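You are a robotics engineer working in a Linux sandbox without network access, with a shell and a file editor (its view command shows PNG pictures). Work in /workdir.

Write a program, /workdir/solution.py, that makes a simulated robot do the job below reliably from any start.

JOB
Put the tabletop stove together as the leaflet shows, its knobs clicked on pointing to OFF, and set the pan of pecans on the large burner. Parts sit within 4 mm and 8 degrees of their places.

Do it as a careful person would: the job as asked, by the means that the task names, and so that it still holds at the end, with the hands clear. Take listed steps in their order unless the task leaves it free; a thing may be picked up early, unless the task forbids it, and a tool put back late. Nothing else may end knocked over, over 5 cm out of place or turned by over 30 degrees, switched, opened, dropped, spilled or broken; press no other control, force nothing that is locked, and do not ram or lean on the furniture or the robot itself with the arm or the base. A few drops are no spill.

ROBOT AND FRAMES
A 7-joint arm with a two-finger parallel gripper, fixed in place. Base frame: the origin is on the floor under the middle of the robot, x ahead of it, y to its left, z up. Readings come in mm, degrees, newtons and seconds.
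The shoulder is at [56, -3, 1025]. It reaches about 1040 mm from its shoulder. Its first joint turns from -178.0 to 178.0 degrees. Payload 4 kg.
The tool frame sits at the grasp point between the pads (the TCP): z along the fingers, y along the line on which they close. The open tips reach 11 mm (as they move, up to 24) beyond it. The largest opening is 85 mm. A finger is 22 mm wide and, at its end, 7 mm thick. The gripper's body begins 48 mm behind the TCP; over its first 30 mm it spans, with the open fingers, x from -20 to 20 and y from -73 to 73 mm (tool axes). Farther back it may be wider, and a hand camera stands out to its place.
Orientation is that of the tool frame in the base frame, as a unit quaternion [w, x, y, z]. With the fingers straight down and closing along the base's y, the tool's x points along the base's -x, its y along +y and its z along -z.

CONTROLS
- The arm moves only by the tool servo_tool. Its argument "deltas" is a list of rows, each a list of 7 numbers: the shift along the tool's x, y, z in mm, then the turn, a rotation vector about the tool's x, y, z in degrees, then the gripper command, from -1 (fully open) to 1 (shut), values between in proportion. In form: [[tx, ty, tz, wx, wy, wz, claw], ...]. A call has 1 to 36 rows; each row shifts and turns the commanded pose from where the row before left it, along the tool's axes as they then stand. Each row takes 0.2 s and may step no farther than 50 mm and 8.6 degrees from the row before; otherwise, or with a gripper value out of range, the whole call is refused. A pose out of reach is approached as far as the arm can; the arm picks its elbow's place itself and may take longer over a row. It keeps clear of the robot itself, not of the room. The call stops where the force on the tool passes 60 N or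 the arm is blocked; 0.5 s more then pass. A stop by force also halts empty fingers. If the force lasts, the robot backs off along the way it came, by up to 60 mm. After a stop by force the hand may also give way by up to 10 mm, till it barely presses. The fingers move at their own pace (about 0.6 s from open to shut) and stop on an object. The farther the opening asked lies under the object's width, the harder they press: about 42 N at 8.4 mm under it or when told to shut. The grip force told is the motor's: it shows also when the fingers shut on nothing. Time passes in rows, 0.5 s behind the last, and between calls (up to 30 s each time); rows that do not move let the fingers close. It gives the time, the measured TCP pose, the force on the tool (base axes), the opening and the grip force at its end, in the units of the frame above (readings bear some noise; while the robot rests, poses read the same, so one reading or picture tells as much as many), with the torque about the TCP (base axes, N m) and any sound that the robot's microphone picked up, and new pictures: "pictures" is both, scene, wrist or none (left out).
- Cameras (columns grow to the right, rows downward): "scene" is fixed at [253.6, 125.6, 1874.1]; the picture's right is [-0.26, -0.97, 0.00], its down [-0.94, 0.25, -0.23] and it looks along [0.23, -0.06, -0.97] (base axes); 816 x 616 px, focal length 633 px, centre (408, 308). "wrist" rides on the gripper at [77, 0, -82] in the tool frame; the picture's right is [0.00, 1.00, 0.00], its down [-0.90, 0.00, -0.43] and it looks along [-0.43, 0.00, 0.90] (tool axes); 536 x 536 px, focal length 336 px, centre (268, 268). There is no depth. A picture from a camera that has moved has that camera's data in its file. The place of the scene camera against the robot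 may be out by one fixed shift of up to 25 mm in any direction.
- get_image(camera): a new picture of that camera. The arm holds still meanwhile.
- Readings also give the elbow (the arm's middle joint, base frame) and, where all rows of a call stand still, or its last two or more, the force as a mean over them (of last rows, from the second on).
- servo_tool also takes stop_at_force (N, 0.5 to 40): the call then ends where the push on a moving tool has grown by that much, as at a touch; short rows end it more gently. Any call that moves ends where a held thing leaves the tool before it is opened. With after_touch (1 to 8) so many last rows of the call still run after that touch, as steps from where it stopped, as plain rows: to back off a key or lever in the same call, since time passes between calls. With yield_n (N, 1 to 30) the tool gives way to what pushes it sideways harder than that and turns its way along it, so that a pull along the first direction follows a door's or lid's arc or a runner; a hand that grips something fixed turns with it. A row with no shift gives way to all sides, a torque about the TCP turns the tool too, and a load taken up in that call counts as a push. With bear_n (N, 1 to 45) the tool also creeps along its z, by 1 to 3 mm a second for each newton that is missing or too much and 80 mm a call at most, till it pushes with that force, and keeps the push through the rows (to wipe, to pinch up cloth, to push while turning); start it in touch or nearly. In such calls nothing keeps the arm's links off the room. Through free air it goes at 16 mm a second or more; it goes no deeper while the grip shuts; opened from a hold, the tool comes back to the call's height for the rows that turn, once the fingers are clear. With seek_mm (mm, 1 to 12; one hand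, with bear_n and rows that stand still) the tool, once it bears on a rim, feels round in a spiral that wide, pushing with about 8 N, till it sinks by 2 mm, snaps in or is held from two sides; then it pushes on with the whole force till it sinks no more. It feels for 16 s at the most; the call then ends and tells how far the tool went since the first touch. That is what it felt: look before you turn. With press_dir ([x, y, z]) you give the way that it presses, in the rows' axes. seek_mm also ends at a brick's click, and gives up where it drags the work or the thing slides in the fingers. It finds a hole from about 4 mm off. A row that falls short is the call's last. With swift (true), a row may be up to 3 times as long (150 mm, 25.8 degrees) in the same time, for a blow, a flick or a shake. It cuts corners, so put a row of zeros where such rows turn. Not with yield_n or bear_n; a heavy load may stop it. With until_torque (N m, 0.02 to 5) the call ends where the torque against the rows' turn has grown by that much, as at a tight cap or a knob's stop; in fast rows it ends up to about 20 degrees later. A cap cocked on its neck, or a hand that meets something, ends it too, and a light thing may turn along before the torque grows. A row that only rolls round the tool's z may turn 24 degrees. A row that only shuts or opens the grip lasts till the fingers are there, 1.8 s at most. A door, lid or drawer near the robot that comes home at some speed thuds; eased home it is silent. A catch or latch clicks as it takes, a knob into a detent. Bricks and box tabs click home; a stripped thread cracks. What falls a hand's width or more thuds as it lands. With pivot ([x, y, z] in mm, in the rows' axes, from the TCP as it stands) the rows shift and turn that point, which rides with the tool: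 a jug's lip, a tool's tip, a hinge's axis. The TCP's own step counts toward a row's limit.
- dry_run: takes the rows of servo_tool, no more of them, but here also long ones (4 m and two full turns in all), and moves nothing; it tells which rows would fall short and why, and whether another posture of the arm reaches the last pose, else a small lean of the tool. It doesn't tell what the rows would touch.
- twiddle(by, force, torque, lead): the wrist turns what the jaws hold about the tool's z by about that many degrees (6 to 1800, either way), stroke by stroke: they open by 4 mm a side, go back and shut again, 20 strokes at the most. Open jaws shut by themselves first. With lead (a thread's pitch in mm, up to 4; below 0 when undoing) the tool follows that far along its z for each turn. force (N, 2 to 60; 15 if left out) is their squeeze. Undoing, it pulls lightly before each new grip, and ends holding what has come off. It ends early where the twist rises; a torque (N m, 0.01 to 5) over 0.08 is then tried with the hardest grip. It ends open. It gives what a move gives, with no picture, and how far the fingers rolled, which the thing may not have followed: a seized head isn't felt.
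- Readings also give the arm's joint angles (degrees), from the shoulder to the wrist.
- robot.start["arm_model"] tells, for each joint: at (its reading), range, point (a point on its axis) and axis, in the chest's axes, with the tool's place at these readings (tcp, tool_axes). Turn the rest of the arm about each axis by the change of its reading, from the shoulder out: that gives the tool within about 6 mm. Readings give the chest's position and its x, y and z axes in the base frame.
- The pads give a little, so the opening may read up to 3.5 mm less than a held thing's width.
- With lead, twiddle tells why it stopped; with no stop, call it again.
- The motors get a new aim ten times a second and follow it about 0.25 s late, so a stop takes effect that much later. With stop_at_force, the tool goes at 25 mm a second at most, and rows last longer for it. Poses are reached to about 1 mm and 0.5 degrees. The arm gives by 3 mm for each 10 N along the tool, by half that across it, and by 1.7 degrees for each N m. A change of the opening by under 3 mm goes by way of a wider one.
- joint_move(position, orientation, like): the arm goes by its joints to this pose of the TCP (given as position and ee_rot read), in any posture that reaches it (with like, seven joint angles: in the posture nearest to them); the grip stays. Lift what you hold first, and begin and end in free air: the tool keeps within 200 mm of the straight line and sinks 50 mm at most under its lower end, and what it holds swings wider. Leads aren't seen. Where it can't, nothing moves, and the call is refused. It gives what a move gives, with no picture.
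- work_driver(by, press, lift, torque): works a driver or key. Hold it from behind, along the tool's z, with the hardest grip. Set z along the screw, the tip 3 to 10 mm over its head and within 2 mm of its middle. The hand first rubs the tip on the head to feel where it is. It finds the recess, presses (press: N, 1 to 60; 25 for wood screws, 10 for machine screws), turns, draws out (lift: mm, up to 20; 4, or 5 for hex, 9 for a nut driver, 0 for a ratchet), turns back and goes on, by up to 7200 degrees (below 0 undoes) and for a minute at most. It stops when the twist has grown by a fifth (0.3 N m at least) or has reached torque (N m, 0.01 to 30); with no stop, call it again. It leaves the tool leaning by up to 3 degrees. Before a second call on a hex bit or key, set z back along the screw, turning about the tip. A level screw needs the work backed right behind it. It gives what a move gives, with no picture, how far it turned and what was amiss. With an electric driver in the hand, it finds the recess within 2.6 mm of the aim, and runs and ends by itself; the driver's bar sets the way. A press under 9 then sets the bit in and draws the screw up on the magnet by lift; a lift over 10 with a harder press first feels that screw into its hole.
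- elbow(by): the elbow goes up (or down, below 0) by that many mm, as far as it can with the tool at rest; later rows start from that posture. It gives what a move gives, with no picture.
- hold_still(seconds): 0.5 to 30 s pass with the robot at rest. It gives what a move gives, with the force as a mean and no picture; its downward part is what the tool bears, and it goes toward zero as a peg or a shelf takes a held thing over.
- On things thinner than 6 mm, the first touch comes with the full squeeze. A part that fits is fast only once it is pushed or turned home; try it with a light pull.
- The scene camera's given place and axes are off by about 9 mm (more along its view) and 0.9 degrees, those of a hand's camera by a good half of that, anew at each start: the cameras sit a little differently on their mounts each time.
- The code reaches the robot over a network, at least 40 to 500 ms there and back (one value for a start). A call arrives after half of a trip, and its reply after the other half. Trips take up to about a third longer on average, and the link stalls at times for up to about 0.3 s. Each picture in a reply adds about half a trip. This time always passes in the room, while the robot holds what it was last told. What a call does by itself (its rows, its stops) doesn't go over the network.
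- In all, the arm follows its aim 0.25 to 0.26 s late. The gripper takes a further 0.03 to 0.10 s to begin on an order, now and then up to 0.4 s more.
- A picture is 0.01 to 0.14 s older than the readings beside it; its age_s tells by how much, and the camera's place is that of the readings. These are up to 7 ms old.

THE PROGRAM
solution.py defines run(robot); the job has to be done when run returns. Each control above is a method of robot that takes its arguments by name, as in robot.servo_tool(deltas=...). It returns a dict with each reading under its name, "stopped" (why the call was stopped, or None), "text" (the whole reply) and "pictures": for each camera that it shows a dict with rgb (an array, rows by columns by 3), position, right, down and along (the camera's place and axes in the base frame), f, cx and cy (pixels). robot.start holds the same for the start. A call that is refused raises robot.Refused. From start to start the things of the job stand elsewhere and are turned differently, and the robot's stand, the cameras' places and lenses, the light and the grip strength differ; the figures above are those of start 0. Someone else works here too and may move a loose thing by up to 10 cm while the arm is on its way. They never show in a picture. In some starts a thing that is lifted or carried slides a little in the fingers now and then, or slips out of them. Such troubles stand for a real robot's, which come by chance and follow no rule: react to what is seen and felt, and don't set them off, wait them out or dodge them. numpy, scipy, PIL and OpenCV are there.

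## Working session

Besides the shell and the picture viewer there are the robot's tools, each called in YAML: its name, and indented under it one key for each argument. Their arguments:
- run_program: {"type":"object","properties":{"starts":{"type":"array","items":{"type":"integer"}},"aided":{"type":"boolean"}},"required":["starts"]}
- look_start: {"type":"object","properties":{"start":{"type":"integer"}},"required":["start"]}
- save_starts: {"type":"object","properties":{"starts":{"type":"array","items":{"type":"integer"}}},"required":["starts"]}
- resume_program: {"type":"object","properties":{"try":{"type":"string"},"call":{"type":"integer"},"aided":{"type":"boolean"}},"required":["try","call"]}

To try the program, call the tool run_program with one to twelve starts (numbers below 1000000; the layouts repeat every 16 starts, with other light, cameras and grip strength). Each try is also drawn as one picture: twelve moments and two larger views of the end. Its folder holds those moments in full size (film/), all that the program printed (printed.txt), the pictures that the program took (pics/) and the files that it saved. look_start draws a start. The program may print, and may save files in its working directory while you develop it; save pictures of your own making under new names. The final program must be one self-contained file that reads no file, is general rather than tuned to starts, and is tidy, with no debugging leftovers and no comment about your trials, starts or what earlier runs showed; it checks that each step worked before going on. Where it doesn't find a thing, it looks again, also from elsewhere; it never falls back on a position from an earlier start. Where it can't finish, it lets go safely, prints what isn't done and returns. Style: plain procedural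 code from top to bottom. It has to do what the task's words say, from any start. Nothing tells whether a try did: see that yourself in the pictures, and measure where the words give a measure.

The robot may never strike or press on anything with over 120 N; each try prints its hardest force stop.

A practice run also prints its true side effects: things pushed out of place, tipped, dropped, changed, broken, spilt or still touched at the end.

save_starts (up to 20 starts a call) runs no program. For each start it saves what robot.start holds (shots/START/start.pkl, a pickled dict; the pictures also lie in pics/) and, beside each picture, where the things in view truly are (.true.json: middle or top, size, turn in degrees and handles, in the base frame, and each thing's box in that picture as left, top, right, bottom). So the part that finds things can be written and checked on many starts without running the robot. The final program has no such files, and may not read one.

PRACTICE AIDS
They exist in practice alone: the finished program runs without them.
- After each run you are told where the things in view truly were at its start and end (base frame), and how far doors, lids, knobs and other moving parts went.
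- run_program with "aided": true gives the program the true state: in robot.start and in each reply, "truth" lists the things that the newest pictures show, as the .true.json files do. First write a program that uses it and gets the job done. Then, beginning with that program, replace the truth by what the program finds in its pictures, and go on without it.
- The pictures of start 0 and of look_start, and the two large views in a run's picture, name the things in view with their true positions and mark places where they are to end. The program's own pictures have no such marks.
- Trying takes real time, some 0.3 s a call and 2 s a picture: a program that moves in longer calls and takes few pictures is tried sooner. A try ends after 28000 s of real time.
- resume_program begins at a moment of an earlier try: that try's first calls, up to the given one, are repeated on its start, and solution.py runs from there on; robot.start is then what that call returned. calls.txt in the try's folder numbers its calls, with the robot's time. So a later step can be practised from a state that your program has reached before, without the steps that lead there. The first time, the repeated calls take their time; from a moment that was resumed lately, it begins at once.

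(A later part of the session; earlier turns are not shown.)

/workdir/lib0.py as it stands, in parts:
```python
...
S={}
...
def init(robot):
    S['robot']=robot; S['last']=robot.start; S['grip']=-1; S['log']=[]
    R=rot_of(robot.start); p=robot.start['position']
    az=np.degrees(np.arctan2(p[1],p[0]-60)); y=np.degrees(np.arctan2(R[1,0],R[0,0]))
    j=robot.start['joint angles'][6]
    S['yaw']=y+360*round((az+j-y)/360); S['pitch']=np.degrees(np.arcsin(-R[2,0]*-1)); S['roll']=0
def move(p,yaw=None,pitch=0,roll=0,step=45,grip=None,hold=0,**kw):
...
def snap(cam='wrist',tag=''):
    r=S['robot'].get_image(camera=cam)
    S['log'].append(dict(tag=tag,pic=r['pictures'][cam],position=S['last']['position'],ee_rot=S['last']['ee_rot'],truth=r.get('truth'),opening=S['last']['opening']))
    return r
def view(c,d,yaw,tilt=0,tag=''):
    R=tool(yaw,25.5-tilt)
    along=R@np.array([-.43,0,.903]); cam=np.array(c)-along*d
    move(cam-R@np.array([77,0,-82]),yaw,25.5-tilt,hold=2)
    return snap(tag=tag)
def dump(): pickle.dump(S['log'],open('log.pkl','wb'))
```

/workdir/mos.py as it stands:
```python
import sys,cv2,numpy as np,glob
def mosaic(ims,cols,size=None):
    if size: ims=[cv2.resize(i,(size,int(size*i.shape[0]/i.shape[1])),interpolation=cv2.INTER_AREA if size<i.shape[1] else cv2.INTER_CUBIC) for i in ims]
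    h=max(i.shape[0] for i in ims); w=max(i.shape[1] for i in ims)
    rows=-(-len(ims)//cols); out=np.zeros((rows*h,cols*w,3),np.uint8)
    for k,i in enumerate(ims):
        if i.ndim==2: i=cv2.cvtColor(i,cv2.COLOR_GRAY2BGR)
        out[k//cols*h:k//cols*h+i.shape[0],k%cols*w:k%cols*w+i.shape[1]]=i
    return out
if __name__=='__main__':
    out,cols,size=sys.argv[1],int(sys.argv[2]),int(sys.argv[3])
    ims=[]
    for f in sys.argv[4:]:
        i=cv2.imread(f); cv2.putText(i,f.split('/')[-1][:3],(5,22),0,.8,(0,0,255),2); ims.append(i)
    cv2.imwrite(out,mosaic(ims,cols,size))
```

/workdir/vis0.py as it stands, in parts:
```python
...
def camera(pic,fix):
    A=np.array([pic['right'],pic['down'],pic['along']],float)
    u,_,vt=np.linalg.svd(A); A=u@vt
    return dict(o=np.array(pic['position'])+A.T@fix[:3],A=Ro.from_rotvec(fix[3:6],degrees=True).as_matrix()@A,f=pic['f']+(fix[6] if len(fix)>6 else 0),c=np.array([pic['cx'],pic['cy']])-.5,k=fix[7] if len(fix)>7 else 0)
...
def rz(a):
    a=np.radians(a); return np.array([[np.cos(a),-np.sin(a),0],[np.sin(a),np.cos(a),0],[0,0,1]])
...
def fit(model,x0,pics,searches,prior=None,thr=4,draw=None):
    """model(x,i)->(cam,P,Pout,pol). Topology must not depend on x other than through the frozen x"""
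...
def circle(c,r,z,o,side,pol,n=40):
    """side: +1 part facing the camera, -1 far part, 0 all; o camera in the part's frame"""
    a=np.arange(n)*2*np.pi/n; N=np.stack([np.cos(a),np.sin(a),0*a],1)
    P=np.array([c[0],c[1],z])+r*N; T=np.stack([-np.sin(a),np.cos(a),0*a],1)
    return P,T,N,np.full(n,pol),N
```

View /workdir/w/a.png

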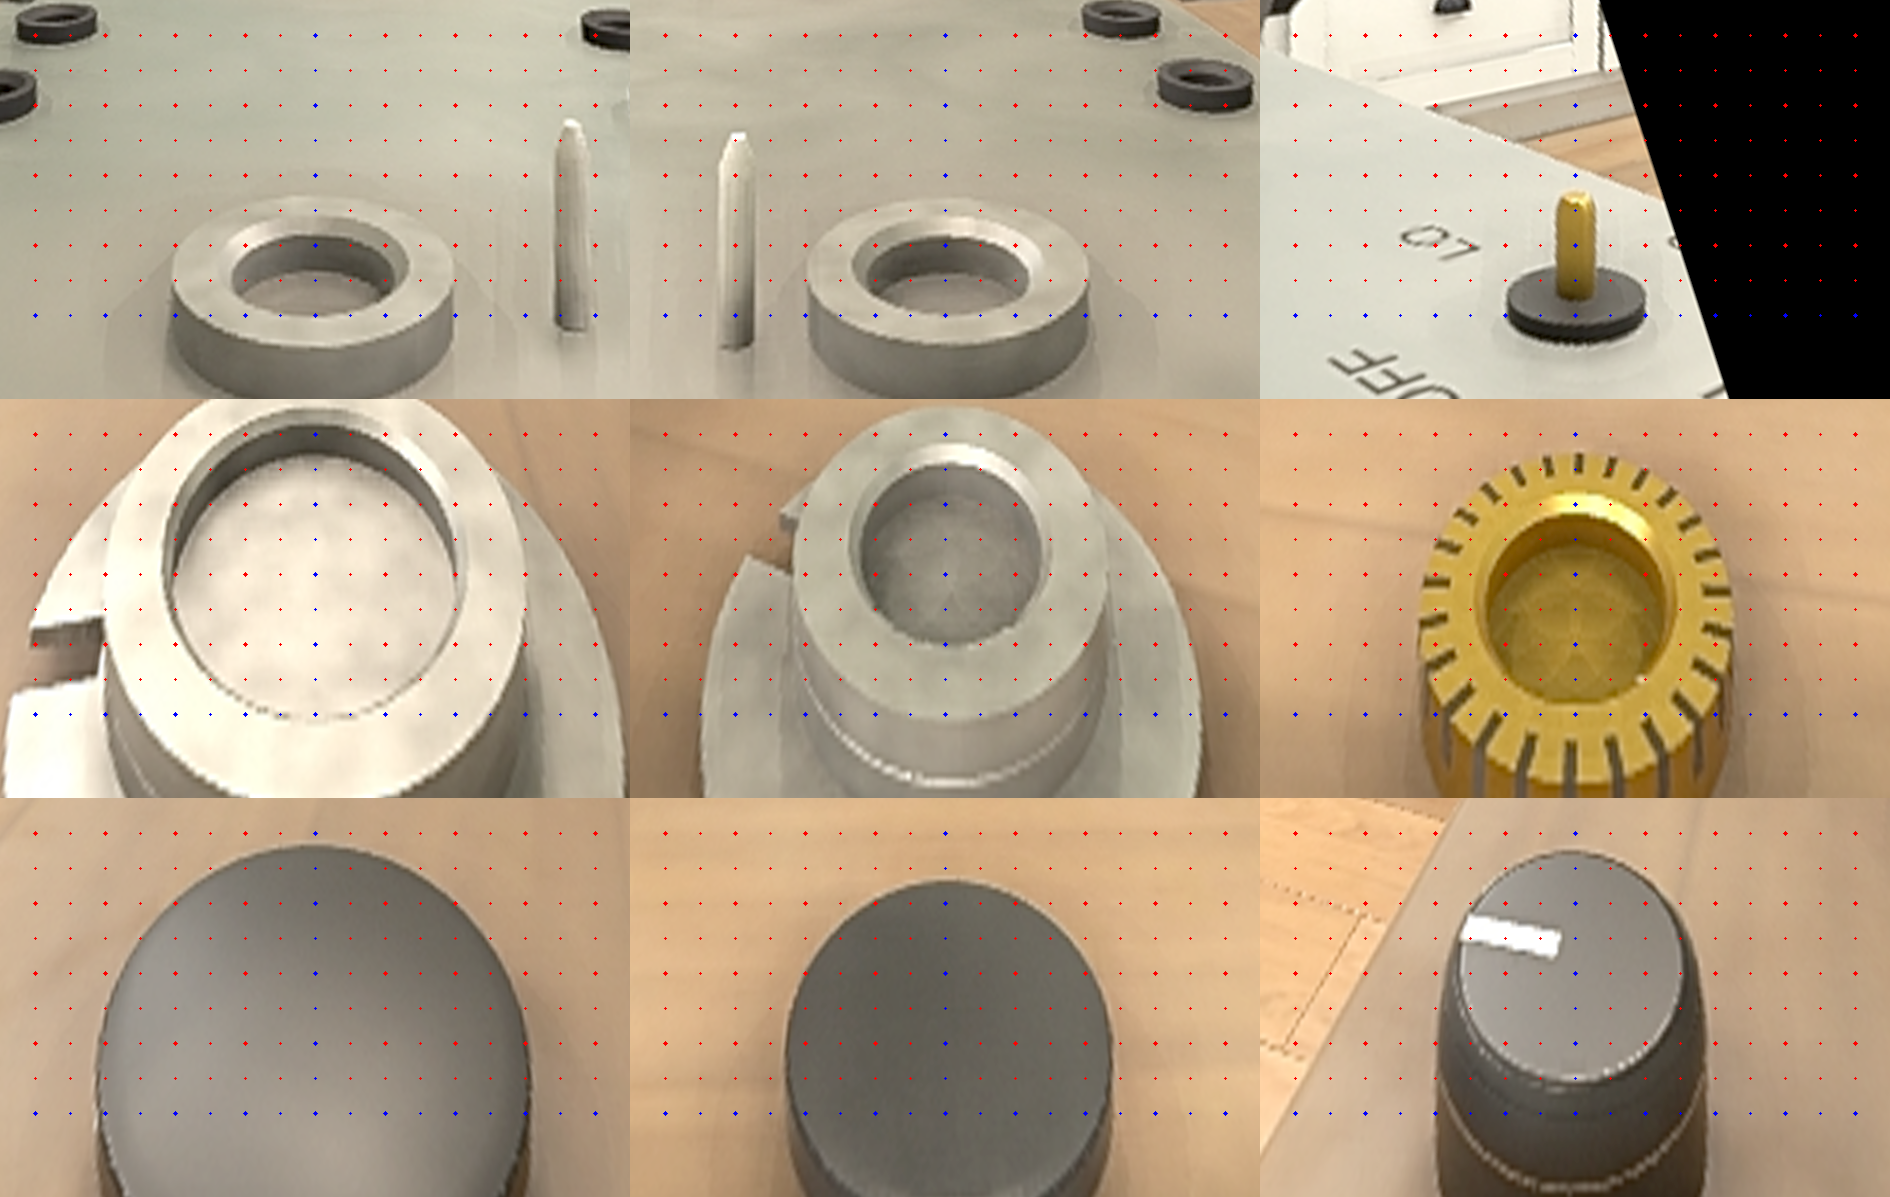

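```bash
cd /workdir; cat > t4.py <<'EOF'
from vis0 import *
fix=np.load('w/x9.npy')[:8]
L=pickle.load(open('runs/005_start9/log.pkl','rb'))
L6=pickle.load(open('runs/003_start6/log.pkl','rb')); fix6=np.load('w/x6.npy')[:8]
def meas(name,ls,fix,c,circs,draw=None):
    pics=[l['pic'] for l in ls]
    def model(x,i,xf):
        cam=camera(pics[i],fix); o=cam['o']; out=[]
        for k,(r,z,side,pol) in enumerate(circs):
            P,T,N,p,_=circle(x[:2],x[2+2*k],740+x[3+2*k],o,side,pol,90)
            fac=((o[:2]-xf[:2]-N[:,:2]*r)*N[:,:2]).sum(1)/np.linalg.norm(o-[*xf[:2],740])
            m=fac*side>0.02 if abs(side)==1 else (fac>-.35 if side==2 else fac>-9)
            out.append((P[m],T[m],N[m],p[m]))
        return (cam,*[np.concatenate(q) for q in zip(*out)])
    x0=np.array([*c]+[v for q in circs for v in q[:2]],float)
    x=fit(model,x0,pics,[3,3,2,2,1.5,1.5],[3,3]+[2]*(len(x0)-2),thr=3,draw=draw)
    print(name,x[:2],x[2:].reshape(-1,2).round(1).tolist())
    return cv2.imread(draw[0]) if draw else None
D=('w/t.png',300,3); ims=[]
ims.append(meas('LB',L[6:9],fix,(434,218),[(41,10,2,0),(29,26,1,0),(21.5,26,-1,0),(29,10,1,0),(20,20,-1,0)],D))
ims.append(meas('SB',L[18:21],fix,(447,-365),[(34,10,2,0),(22,26,1,0),(14.5,26,-1,0),(22,10,1,0),(13,20,-1,0)],D))
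ims.append(meas('SR',L[21:24],fix,(452,-489),[(22,18,0,0),(14.5,18,0,0),(22,5,1,0),(13,12,-1,0)],D))
ims.append(meas('LC',L[12:15],fix,(368,323),[(30,12,-1,1),(30,12,1,0),(30,5,1,1)],D))
ims.append(meas('SC',L[24:27],fix,(289,-427),[(23,12,-1,1),(23,12,1,0),(23,5,1,1)],D))
ims.append(meas('K',L[15:18],fix,(286,255),[(19,0,1,1),(15.5,24,1,0),(17,23,-1,1)],D))
from mos import mosaic
cv2.imwrite('w/a.png',mosaic(ims,2))
meas('LR',L6[10:12],fix6,(446,340),[(29,18,0,0),(21.5,18,0,0),(29,5,1,0),(20,12,-1,0)])
meas('LB',L6[8:10],fix6,(443,156),[(41,10,2,0),(29,26,1,0),(21.5,26,-1,0),(29,10,1,0),(20,20,-1,0)])
meas('K',L6[14:16],fix6,(366,-593),[(19,0,1,1),(15.5,24,1,0),(17,23,-1,1)])
EOF
python3 t4.py
```

```text
n 539 mad 0.222 per view [0.51, 0.17, 0.17]
LB [434.02 217.52] [[41.0, 11.0], [29.0, 26.1], [21.4, 26.2], [28.8, 12.0], [20.4, 18.6]]
n 565 mad 0.235 per view [0.19, 0.19, 0.36]
SB [ 447.18 -365.99] [[34.1, 11.0], [22.0, 26.0], [14.5, 26.0], [21.2, 10.7], [13.1, 18.9]]
n 642 mad 0.316 per view [0.32, 0.2, 0.43]
SR [ 452.36 -489.41] [[22.1, 17.9], [14.5, 17.9], [21.5, 4.9], [13.2, 10.6]]
n 276 mad 0.224 per view [0.68, 0.21, 0.2]
LC [367.86 322.85] [[29.9, 13.2], [29.8, 13.9], [30.0, 6.7]]
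n 311 mad 0.334 per view [0.43, 0.33, 0.19]
SC [ 288.92 -427.76] [[23.0, 12.9], [23.3, 14.6], [23.0, 6.5]]
n 305 mad 0.234 per view [0.45, 0.31, 0.17]
K [285.84 254.08] [[18.9, 0.0], [15.6, 23.8], [17.3, 22.7]]
n 485 mad 0.129 per view [0.11, 0.16]
LR [445.73 340.33] [[28.8, 18.1], [21.3, 17.9], [28.6, 5.9], [20.8, 10.3]]
n 442 mad 0.102 per view [0.08, 0.21]
LB [442.46 156.28] [[40.8, 10.7], [28.8, 25.5], [21.4, 25.6], [30.1, 9.6], [19.8, 18.8]]
n 186 mad 0.161 per view [0.17, 0.14]
K [ 366.3  -592.62] [[18.7, 0.0], [15.4, 23.7], [17.5, 22.4]]
```

View /workdir/w/a.png

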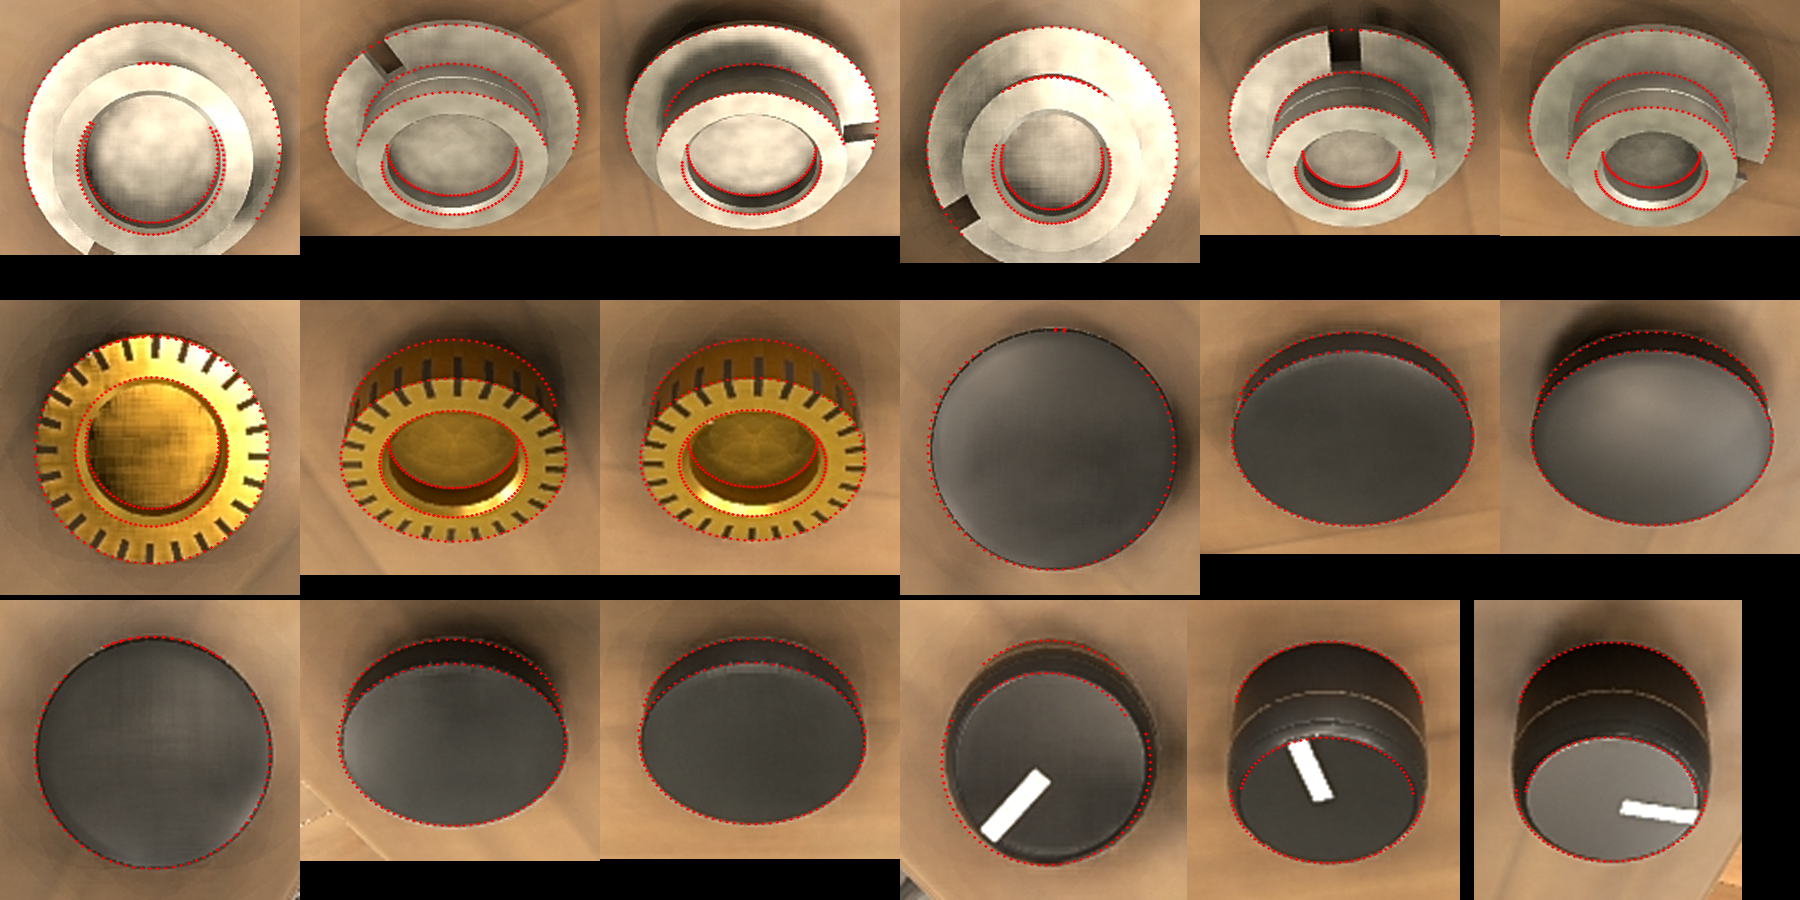

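```bash
cd /workdir; cat > t5.py <<'EOF'
from vis0 import *
from mos import mosaic
fix=np.load('w/x9.npy')[:8]
L=pickle.load(open('runs/005_start9/log.pkl','rb'))
pics=[l['pic'] for l in L[27:30]+L[33:34]]
def seg(a,b,nrm,n=14):
    a,b=np.array(a,float),np.array(b,float); s=np.linspace(0,1,n)[:,None]
    return a+s*(b-a),s*0+(b-a)/np.linalg.norm(b-a),s*0+nrm,np.full(n,1)
def boxsil(lo,hi,lof,hif,o,spans):
    out=[]
    for ax,(s0,s1) in spans:
        j,k=[q for q in range(3) if q!=ax]
        for sj in(0,1):
            for sk in(0,1):
                fj=(o[j]>hif[j]) if sj else (o[j]<lof[j]); fk=(o[k]>hif[k]) if sk else (o[k]<lof[k])
                if fj==fk: continue
                a=np.zeros(3); a[j]=(lo,hi)[sj][j]; a[k]=(lo,hi)[sk][k]; b=a.copy(); a[ax]=s0; b[ax]=s1
                n=np.zeros(3); n[j]=2*sj-1; n[k]=2*sk-1
                out.append(seg(a,b,n))
    return out
def model(x,i,xf):
    cam=camera(pics[i],fix); out=[]
    for q in range(4):
        R=rz(x[2]+90*q); t=np.array([x[0],x[1],740]); o=rz(xf[2]+90*q).T@(cam['o']-[xf[0],xf[1],740])
        def bx(x): 
            ro,ri,z0,z1,pw,pr,p0,p1=x[3:11]
            return ([ri,-79,z0],[ro,79,z1]),([pr,-pw,p0],[ro,pw,p1])
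        (a,b),(af,bf)=bx(x),bx(xf)
        e=boxsil(*a,*af,o,[(1,(-60,-12)),(1,(12,60))])+boxsil(*b,*bf,o,[(0,(33,58)),(1,(-1.5,1.5))])[:4]
        for P,T,N,p in e:
            if abs(T[0,1])>.9 and abs(P[0,1])<2 and P[0,0]>60: continue
            out.append((P@R.T+t,T@R.T,N@R.T,p))
    return (cam,*[np.concatenate(q) for q in zip(*out)])
x=np.array([612,353,21,79,69,40,50,3.5,30,48,58.])
x=fit(model,x,pics,[6,5,4,3,2,2],[2,2,2]+[3]*8,draw=('w/a.png',450,4)); print(x)
A=cv2.imread('w/a.png')
pics=[l['pic'] for l in L[30:33]]
def model(x,i,xf):
    cam=camera(pics[i],fix); o=cam['o']; out=[]
    for (r,z,side,pol) in [(x[3],x[4],-1,1),(x[5],0,1,1),(x[6],x[4],0,0)]:
        P,T,N,p,_=circle(x[:2],r,740+z,o,side,pol,90)
        fac=((o[:2]-xf[:2]-N[:,:2]*80)*N[:,:2]).sum(1)
        m=fac*side>=0
        out.append((P[m],T[m],N[m],p[m]))
    d=rz(x[2])[:,0]; c=np.array([x[0],x[1],740])
    a=c+d*100+[0,0,x[7]]; b=c+d*175+[0,0,x[8]]; t=(b-a)/np.linalg.norm(b-a); n=np.cross(t,o-a); n/=np.linalg.norm(n)
    for s in(1,-1):
        e=list(seg(a+s*n*x[9],b+s*n*x[9],s*n)); e[3]=e[3]*0; out.append(e)
    return (cam,*[np.concatenate(q) for q in zip(*out)])
x=np.array([711,-91,-98,71,70,63,67,62,72,8.])
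x=fit(model,x,pics,[8,6,5,4,3,2,2],[2,2,2]+[5]*7,draw=('w/b.png',600,3)); print(x)
B=cv2.imread('w/b.png'); cv2.imwrite('w/a.png',np.vstack([A[:,:1800],np.pad(B,((0,0),(0,1800-B.shape[1]),(0,0)))]) if A.shape[1]>=1800 else mosaic([A,B],1))
EOF
python3 t5.py
```

```text
n 901 mad 0.157 per view [0.13, 0.23, 0.18, 0.09]
[612.33 352.43  20.67  78.77  67.65  43.98  40.9    3.83  30.32  49.64  56.72]
n 510 mad 0.286 per view [0.26, 0.29, 0.29]
[710.08 -91.84 -97.12  69.25  61.74  63.97  69.2   65.62  76.33   6.06]
```

View /workdir/w/a.png

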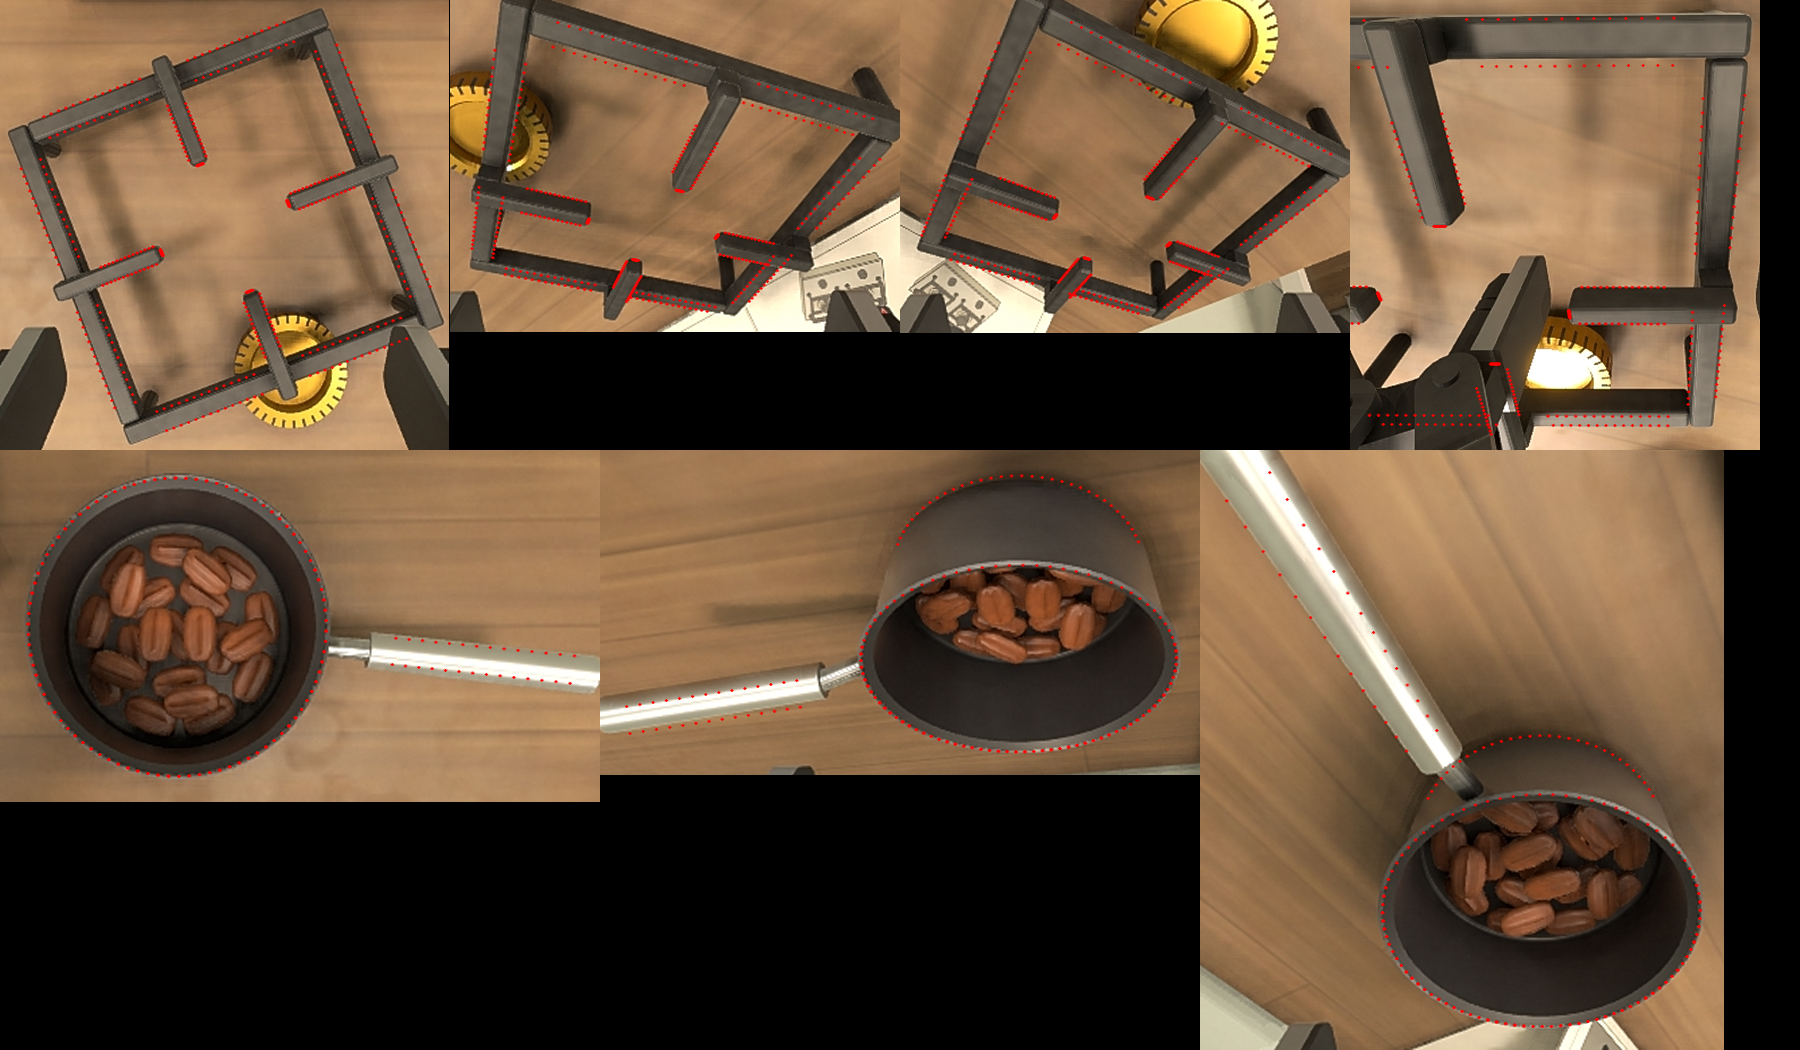

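```bash
cd /workdir; sed -i 's/x=np.array(\[612,353,21,79,69,40,50,3.5,30,48,58.\])/x=np.array([612.3,352.4,20.7,79,69,34,43,3.8,30,49,57.5])/; s/x=np.array(\[711,-91,-98,71,70,63,67,62,72,8.\])/x=np.array([710,-91.8,-97.5,70.5,62,64,65,63,73,8.])/; s/\[8,6,5,4,3,2,2\],\[2,2,2\]+\[5\]/[3,3,2,2],[2,2,2]+[5]/; s/e\[3\]=e\[3\]\*0/e[3]=e[3]*-1/' t5.py; python3 t5.py
```

```text
n 1158 mad 0.17 per view [0.15, 0.16, 0.18, 0.19]
[612.32 352.49  20.67  78.77  69.46  30.89  40.87   3.79  30.33  49.57  56.73]
n 479 mad 0.317 per view [0.13, 0.58, 0.57]
[710.34 -91.99 -97.51  69.74  60.32  64.45  64.43  60.45  71.9    8.61]
```

View /workdir/w/a.png

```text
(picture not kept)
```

```bash
cd /workdir; ls runs/005_start9/film | head -20; python3 - <<'EOF'
import cv2
from mos import mosaic
import pickle
a=pickle.load(open('shots/8/start.pkl','rb'))['pictures']['scene']['rgb'][0:280,220:460,::-1]
b=pickle.load(open('shots/7/start.pkl','rb'))['pictures']['scene']['rgb'][0:200,350:550,::-1]
c=pickle.load(open('shots/5/start.pkl','rb'))['pictures']['scene']['rgb'][50:280,330:560,::-1]
ims=[(255*(cv2.resize(i,None,fx=600/i.shape[0],fy=600/i.shape[0],interpolation=cv2.INTER_CUBIC)/255.)**.6).astype('uint8') for i in (a,b,c)]
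cv2.imwrite('w/b.png',mosaic(ims,3))
EOF
```

```text
00_0s.png
01_23s.png
02_44s.png
03_60s.png
04_79s.png
05_101s.png
06_123s.png
07_149s.png
08_180s.png
09_200s.png
10_241s.png
11_278s.png
```

View /workdir/w/b.png

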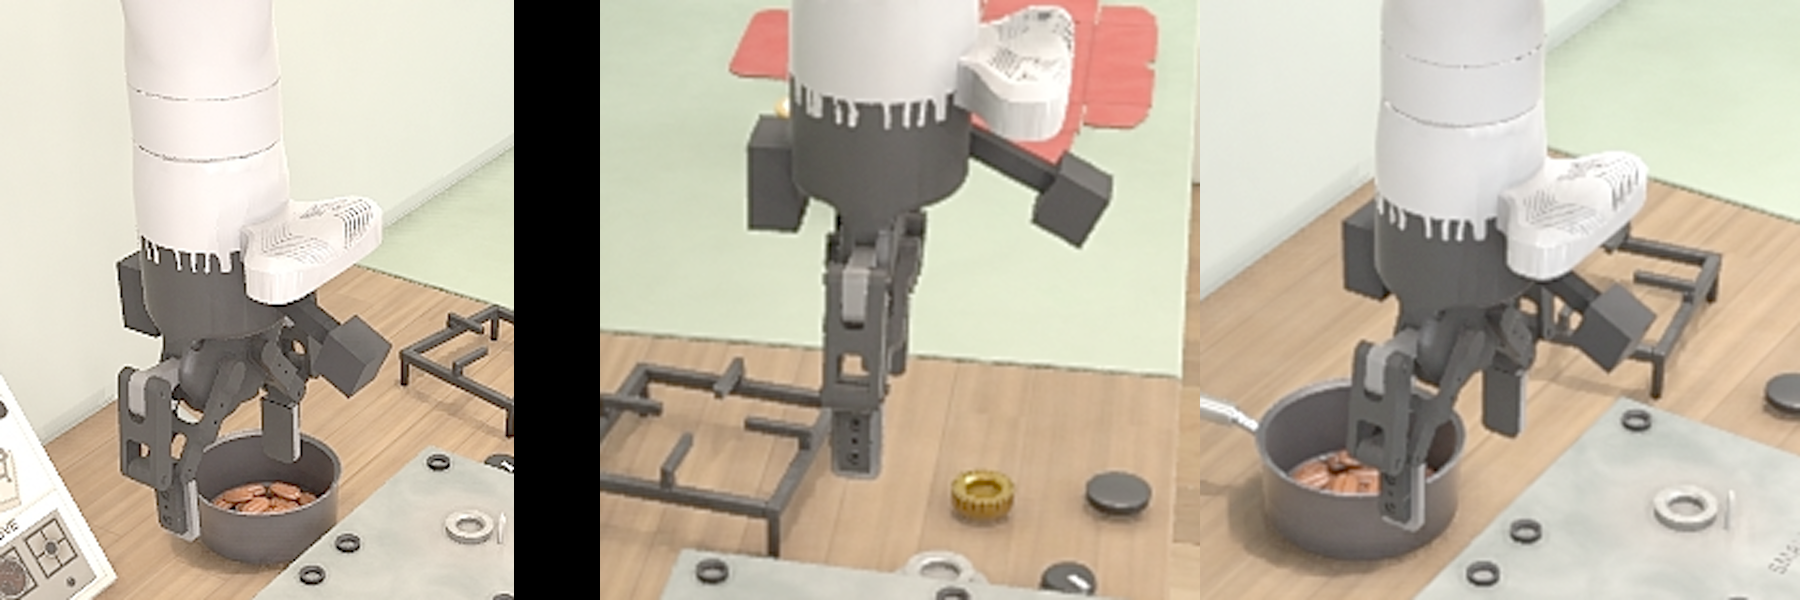

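```bash
cd /workdir; cat > solution.py <<'EOF'
exec(open('/workdir/lib0.py').read())
def tip(w): return np.interp(w,[0,17,30,42,55,68,85],[24,24.2,23.5,22.2,19.9,16.4,11])
def cl(w): return 1-2*w/85
def U(a): return np.array([np.cos(np.radians(a)),np.sin(np.radians(a)),0])
def run(robot):
    init(robot)
    r=robot.joint_move(position=[480,-40,1100],orientation=[0,1,0,0],like=[0,15,0,80,0,85,0])
    S.update(last=r,yaw=0)
    TT=robot.start['truth']
    T={t['name']:t for t in TT}
    G=[t for t in TT if 'grate' in t['name']]
    K=[t for t in TT if 'knob' in t['name']]
    st=T['tabletop stove']; c=np.array(st['centre']); c[2]=806; th=st['yaw']+90
    view(c,300,0,10,'stove')
    view(c,280,130,35,'stove')
    view(c,280,-130,35,'stove')
    view(c,280,0,45,'stove')
    W=lambda u,v:c+u*U(th)+v*U(th+90)
    def carry(name,p,yaw,w,zt,q,yaw2,zq,force=8,op=14):
        print('=====',name)
        p=np.array([p[0],p[1],740+zt+tip(w)]); q=np.array([q[0],q[1],zq+zt+tip(w)])
        move([*S['last']['position'][:2],950]); move([p[0],p[1],950],yaw,grip=cl(min(85,w+op)))
        move(p+[0,0,30],yaw); move(p,yaw,step=5); move(p,yaw,grip=1,hold=4)
        move(p+[0,0,20],yaw,step=8); h=robot.hold_still(seconds=1); print('weight',h['mean force'],h['wrist_torque'],h['opening']); snap(tag=name+' lift')
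        move([p[0],p[1],q[2]+45],yaw); move(q+[0,0,45],yaw2); move(q+[0,0,28],yaw2); snap(tag=name+' hover'); move(q+[0,0,20],yaw2)
        r=move(q-[0,0,10],yaw2,step=2,stop_at_force=force); print('SEAT',name,np.array(r['position'])-q,r['contact_force'],r.get('sound'),r['text'].split('\n')[-1])
        if 'knob' in name:
            for k in range(6):
                r=robot.servo_tool(deltas=[[0,0,1,0,0,0,1]]*2+[[0,0,0,0,0,0,1]]*2); S['last']=r; print('PUSH',np.array(r['position'])-q,r['contact_force'],[l for l in r['text'].split('\n') if 'sound' in l or 'click' in l],r.keys() if k==0 else '')
                if r['contact_force'][2]>35: break
        snap(tag=name+' seat')
        move(r['position'],yaw2,grip=cl(min(85,w+op)),hold=3); move(q+[0,0,50],yaw2); snap(tag=name+' done')
    wr=lambda a:(a+180)%360-180
    for kind,w,zt,zq in [('burner base',58,13,807),('flame ring',58,7,827),('burner cap',60,5.5,839)]:
        for size,v,dw in [('large',100,0),('small',-100,14)]:
            t=T[size+' '+kind]; y=0; y2=0
            if 'base' in kind: y=wr(t['yaw']+90); y2=th
            carry(size+' '+kind,t['centre'],y,w-dw,zt,W(40,v),y2,zq)
    for g,v in zip(G,(100,-100)):
        y=(g['yaw']+45)%90-45; sg=np.sign(v)
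        carry('grate',np.array(g['centre'])+54.5*sg*U(y-90),y,49,33,W(40,v-54.5*sg),th,806,op=18)
    for k,v in zip(K,(100,-100)):
        y=wr(k['yaw']+90); y2=th
        if abs(y)>110: y=wr(y+150); y2=th+150
        carry('knob',k['centre'],y,38,7,W(-97,v),y2,809,force=5)
    t=T['pecan pan']; b=np.array(t['centre'])-57.5*U(t['yaw'])
    carry('pan',b+68*U(180),90,4,32,W(40,100)+68*U(180),90,864,force=10,op=30)
    move([*S['last']['position'][:2],1050])
    view(c,300,0,10,'end')
    view([c[0]+345,c[1]+210,790],170,0,-20,'leaf')
    move([500,0,1100],0)
    dump()
EOF
```

```text
(no output)
```

run_program:
  starts: [5]
  aided: true

```text
start 5: the program ran to its end; ended at 375 s after 225 calls; force stops 0; side effects: none; picture: runs/006_start5/film.png
truly, at the start (base frame, mm): tabletop stove middle [464.0, -125.0, 787.0], turned -89.0 degrees; large burner base middle [464.0, 145.0, 753.0], turned 81.0 degrees; large flame ring middle [371.0, 295.0, 749.0], turned 178.0 degrees; large burner cap middle [475.0, 298.0, 747.0], turned -41.0 degrees; burner grate middle [647.0, 240.0, 769.0], turned 69.0 degrees; small burner base middle [424.0, -418.0, 753.0], turned -82.0 degrees; small flame ring middle [439.0, -511.0, 749.0], turned 43.0 degrees; small burner cap middle [538.0, -473.0, 747.0], turned -135.0 degrees; burner grate middle [714.0, -483.0, 769.0], turned -79.0 degrees; pecan pan middle [787.0, -176.0, 781.0], turned 17.0 degrees; stove knob middle [377.0, 130.0, 752.0], turned -93.0 degrees; stove knob middle [344.0, -560.0, 752.0], turned 172.0 degrees; stove leaflet middle [878.0, 185.0, 873.0], turned -90.0 degrees
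truly, at the end (base frame, mm): tabletop stove middle [464.0, -125.0, 787.0], turned -89.0 degrees; large burner base middle [502.0, -25.0, 819.0], turned -88.0 degrees; large flame ring middle [502.0, -25.0, 835.0], turned 176.0 degrees; large burner cap middle [501.0, -25.0, 845.0], turned -42.0 degrees; burner grate middle [504.0, -25.0, 835.0], turned 91.0 degrees; small burner base middle [505.0, -224.0, 819.0], turned -89.0 degrees; small flame ring middle [505.0, -223.0, 835.0], turned 47.0 degrees; small burner cap middle [505.0, -223.0, 845.0], turned -133.0 degrees; burner grate middle [714.0, -483.0, 769.0], turned -79.0 degrees; pecan pan middle [692.0, 26.0, 789.0], turned -70.0 degrees; stove knob middle [366.0, -26.0, 821.0], turned -90.0 degrees; stove knob middle [368.0, -226.0, 821.0], turned -89.0 degrees
6.2]
move [ 664.01 -192.81  796.05] 90 err [ 0.19 -0.39 -0.55] [-0.16  0.16 -0.08] F [1.0, -0.1, -0.1] op 33.7 None [-19.7, 57.8, -4.1, 59.8, 3.6, 62.4, 105.9]
move [ 664.01 -192.81  796.05] 90 err [2.29 0.71 3.25] [-1.22 -0.08 -0.  ] F [0.9, 1.3, 3.9] op 6.7 None [-19.7, 56.9, -4.2, 61.0, 3.5, 61.1, 105.8]
move [ 664.01 -192.81  816.05] 90 err [-2.31 -0.19 -2.55] [ 1.22 -0.24 -0.  ] F [-0.1, 0.5, -2.2] op 6.3 None [-19.2, 57.0, -3.7, 57.8, 4.0, 66.3, 105.5]
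weight [-0.19, -0.28, -2.45] [-0.05, 0.19, -0.03] 6.3
move [ 664.01 -192.81  965.05] 90 err [ 0.89  2.11 -1.75] [ 0.24  0.4  -0.08] F [0.5, 0.1, -3.5] op 6.3 None [-19.5, 50.2, -5.0, 44.0, 3.6, 86.3, 106.1]
move [434.25 -24.32 965.05] 90 err [-2.15  1.42 -1.65] [-0.32 -0.16  0.4 ] F [0.3, 0.4, -4.2] op 6.1 None [-11.6, 14.3, -9.9, 106.5, 3.0, 59.1, 90.0]
move [434.25 -24.32 948.05] 90 err [ 1.05 -1.58  1.65] [ 0.16 -0.    0.16] F [-0.1, -0.1, -4.5] op 6.1 None [-11.8, 16.1, -9.7, 107.0, 3.2, 57.3, 90.7]
move [434.25 -24.32 940.05] 90 err [ 0.55 -0.58  1.05] [-0.   -0.16 -0.49] F [-0.4, -0.2, -2.7] op 6.1 None [-11.6, 16.5, -9.8, 108.3, 3.6, 55.4, 90.6]
move [434.25 -24.32 910.05] 90 err [ 3.05 -1.58 12.25] [-2.19  0.08 -0.  ] F [0.3, 1.2, 2.2] op 6.5 stopped in row 14: the force on the tool changed by as much as was asked; the commanded pose now lies on the row's line, as far along as the tool got [-12.0, 17.2, -9.8, 111.7, 3.7, 49.2, 90.4]
SEAT pan [ 3.05 -1.58  2.25] [0.3, 1.2, 2.2] None stopped in row 14: the force on the tool changed by as much as was asked; the commanded pose now lies on the row's line, as far along as the tool got
move [437.3 -25.9 922.3] 90 err [-1.8  1.  -3.2] [ 2.03  0.08 -0.  ] F [-0.4, 0.1, -0.3] op 34.1 None [-11.3, 19.8, -9.7, 108.4, 4.0, 54.1, 89.8]
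move [434.25 -24.32 970.05] 90 err [0.25 1.62 0.25] [ 0.16 -0.   -0.  ] F [0.9, 0.0, -0.4] op 34.1 None [-12.0, 14.4, -10.3, 105.0, 2.9, 61.0, 90.6]
move [ 434.5  -22.7 1050. ] 90 err [-0.2 -0.9  0.8] [-0.16  0.   -0.  ] F [-0.5, 0.7, -0.4] op 34.1 None [-12.5, 9.9, -10.4, 94.9, 1.8, 75.2, 91.8]
move [ 463.63 -125.   1001.93] 0 err [ 0.17 -1.1  -1.33] [-0.11 -0.1  -0.02] F [-0.1, 0.6, 0.3] op 34.1 None [-16.8, 8.7, 5.5, 108.1, -8.6, 49.2, 26.9]
move [755.26  85.   837.34] 0 err [-1.66 -3.4  -0.54] [ 0.02 -0.07  0.26] F [0.1, -0.7, 0.1] op 34.1 None [14.3, 46.4, 7.3, 99.9, -14.9, -11.2, 4.1]
move [ 500.    0. 1100.] 0 err [1.6 6.4 0.1] [-0.23  0.    0.  ] F [0.6, 1.3, 0.2] op 34.1 None [12.8, 17.7, 17.4, 75.7, -5.1, 87.3, 4.1]
```

```bash
cd /workdir; D=runs/006_start5; grep -E '^(=====|weight|SEAT|PUSH)' $D/printed.txt | cut -c1-210 | sed 's/stopped in row.*//'; grep ^move $D/printed.txt | grep -v 'None \[' | grep -v 'changed by' | cut -c1-330 | head -4; python3 - <<'EOF'
import pickle,cv2
from mos import mosaic
L=pickle.load(open('runs/006_start5/log.pkl','rb'))
ims=[]
for i,l in enumerate(L):
    im=l['pic']['rgb'][:,:,::-1].copy(); cv2.putText(im,str(i),(5,50),0,2,(0,0,255),4); ims.append(im)
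    print(i,l['tag'],l['opening'],end=' | ')
cv2.imwrite('w/a.png',mosaic([ims[i] for i in [4,5,7,9,11,12,13,15,20,21,23,29,31,36,37,39,44,45,47,49]],5,360))
EOF
```

```text
===== large burner base
weight [0.2, -0.41, -0.67] [-0.01, 0.05, 0.01] 58.0
SEAT large burner base [0.45 0.12 0.41] [-0.1, -1.0, 0.1] None 
===== small burner base
weight [-0.22, -0.06, -0.67] [0.01, 0.02, -0.03] 44.1
SEAT small burner base [-0.64 -0.21  2.85] [-0.2, 0.1, 0.6] None 
===== large flame ring
weight [0.0, -0.05, -1.26] [-0.01, -0.02, 0.02] 57.9
SEAT large flame ring [ 1.25 -0.08 -2.79] [-0.5, 0.3, 0.3] None 
===== small flame ring
weight [0.17, -0.31, -0.63] [-0.01, 0.01, 0.0] 43.9
SEAT small flame ring [-1.64  0.19  0.85] [0.8, -0.8, 1.2] None 
===== large burner cap
weight [-0.04, -0.03, -1.12] [-0.02, 0.04, -0.01] 59.6
SEAT large burner cap [-1.75 -0.68 -0.85] [0.5, 0.0, 1.0] None 
===== small burner cap
weight [-0.06, 0.08, -0.58] [-0.01, -0.03, -0.02] 45.1
SEAT small burner cap [ 1.36 -0.61 -3.49] [0.3, 0.0, 0.3] None 
===== grate
weight [-0.01, 0.14, -5.47] [-0.3, 0.1, 0.02] 49.2
SEAT grate [-3.3   1.01 13.94] [-0.5, 0.7, -3.9] None 
===== grate
weight [-0.21, 0.01, -0.08] [0.04, 0.0, -0.03] 0.1
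SEAT grate [-0.39  0.69 -7.46] [0.8, 0.3, -0.3] None chest axes: [[1.0, 0.0, 0.0], [0.0, 1.0, 0.0], [0.0, 0.0, 1.0]]
===== knob
weight [0.01, -0.13, -0.19] [-0.01, -0.01, 0.02] 38.1
SEAT knob [ 1.73  0.61 -1.53] [0.9, 1.1, -0.8] None 
PUSH [ 1.73  0.71 -1.53] [-0.2, 3.1, 4.3] [] dict_keys(['stopped', 'text', 't', 'position', 'ee_rot', 'contact_force', 'mean force', 'wrist_torque', 'opening', 'grasp_force', 'joint angles', 'elbow', "joints al
PUSH [ 1.73  0.71 -1.53] [-1.6, 5.1, 9.7] [] 
PUSH [ 1.73  0.71 -1.63] [-3.4, 4.4, 15.3] [] 
PUSH [ 1.83  0.81 -3.13] [-2.7, 2.9, 17.3] [] 
PUSH [ 2.03  0.81 -4.13] [-2.7, 3.5, 18.8] [] 
PUSH [ 2.43  0.81 -6.53] [-2.8, 3.4, 18.6] [] 
===== knob
weight [-0.08, -0.06, -0.19] [0.01, 0.0, -0.01] 37.9
SEAT knob [-0.26  0.88  1.37] [-2.5, -2.6, -0.6] None 
PUSH [-0.16  0.78  1.37] [-6.0, 1.4, 5.1] [] dict_keys(['stopped', 'text', 't', 'position', 'ee_rot', 'contact_force', 'mean force', 'wrist_torque', 'opening', 'grasp_force', 'joint angles', 'elbow', "joints al
PUSH [-0.16  0.78  1.37] [-5.9, -0.3, 8.6] [] 
PUSH [-0.16  0.78  1.37] [-7.3, 2.2, 13.4] [] 
PUSH [-0.16  0.78  1.37] [-7.8, 0.8, 18.7] [] 
PUSH [ 0.74  0.88 -0.83] [-4.4, 3.7, 15.9] [] 
PUSH [ 1.14  0.88 -2.43] [-4.6, 3.8, 17.3] [] 
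===== pan
weight [-0.19, -0.28, -2.45] [-0.05, 0.19, -0.03] 6.3
SEAT pan [ 3.05 -1.58  2.25] [0.3, 1.2, 2.2] None 
0 stove 84.9 | 1 stove 84.9 | 2 stove 84.9 | 3 stove 84.9 | 4 large burner base lift 58.0 | 5 large burner base hover 58.0 | 6 large burner base seat 58.0 | 7 large burner base done 72.4 | 8 small burner base lift 44.1 | 9 small burner base hover 44.1 | 10 small burner base seat 44.1 | 11 small burner base done 57.9 | 12 large flame ring lift 57.9 | 13 large flame ring hover 57.7 | 14 large flame ring seat 57.7 | 15 large flame ring done 72.1 | 16 small flame ring lift 43.9 | 17 small flame ring hover 43.9 | 18 small flame ring seat 43.9 | 19 small flame ring done 58.3 | 20 large burner cap lift 59.6 | 21 large burner cap hover 59.6 | 22 large burner cap seat 59.6 | 23 large burner cap done 74.0 | 24 small burner cap lift 45.1 | 25 small burner cap hover 45.1 | 26 small burner cap seat 45.1 | 27 small burner cap done 60.6 | 28 grate lift 49.2 | 29 grate hover 49.2 | 30 grate seat 49.2 | 31 grate done 67.7 | 32 grate lift 0.1 | 33 grate hover 0.1 | 34 grate seat 0.1 | 35 grate done 67.7 | 36 knob lift 38.1 | 37 knob hover 38.1 | 38 knob seat 38.1 | 39 knob done 52.1 | 40 knob lift 37.9 | 41 knob hover 37.9 | 42 knob seat 37.9 | 43 knob done 52.0 | 44 pan lift 6.3 | 45 pan hover 6.1 | 46 pan seat 6.5 | 47 pan done 34.1 | 48 end 34.1 | 49 leaf 34.1 | 
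```

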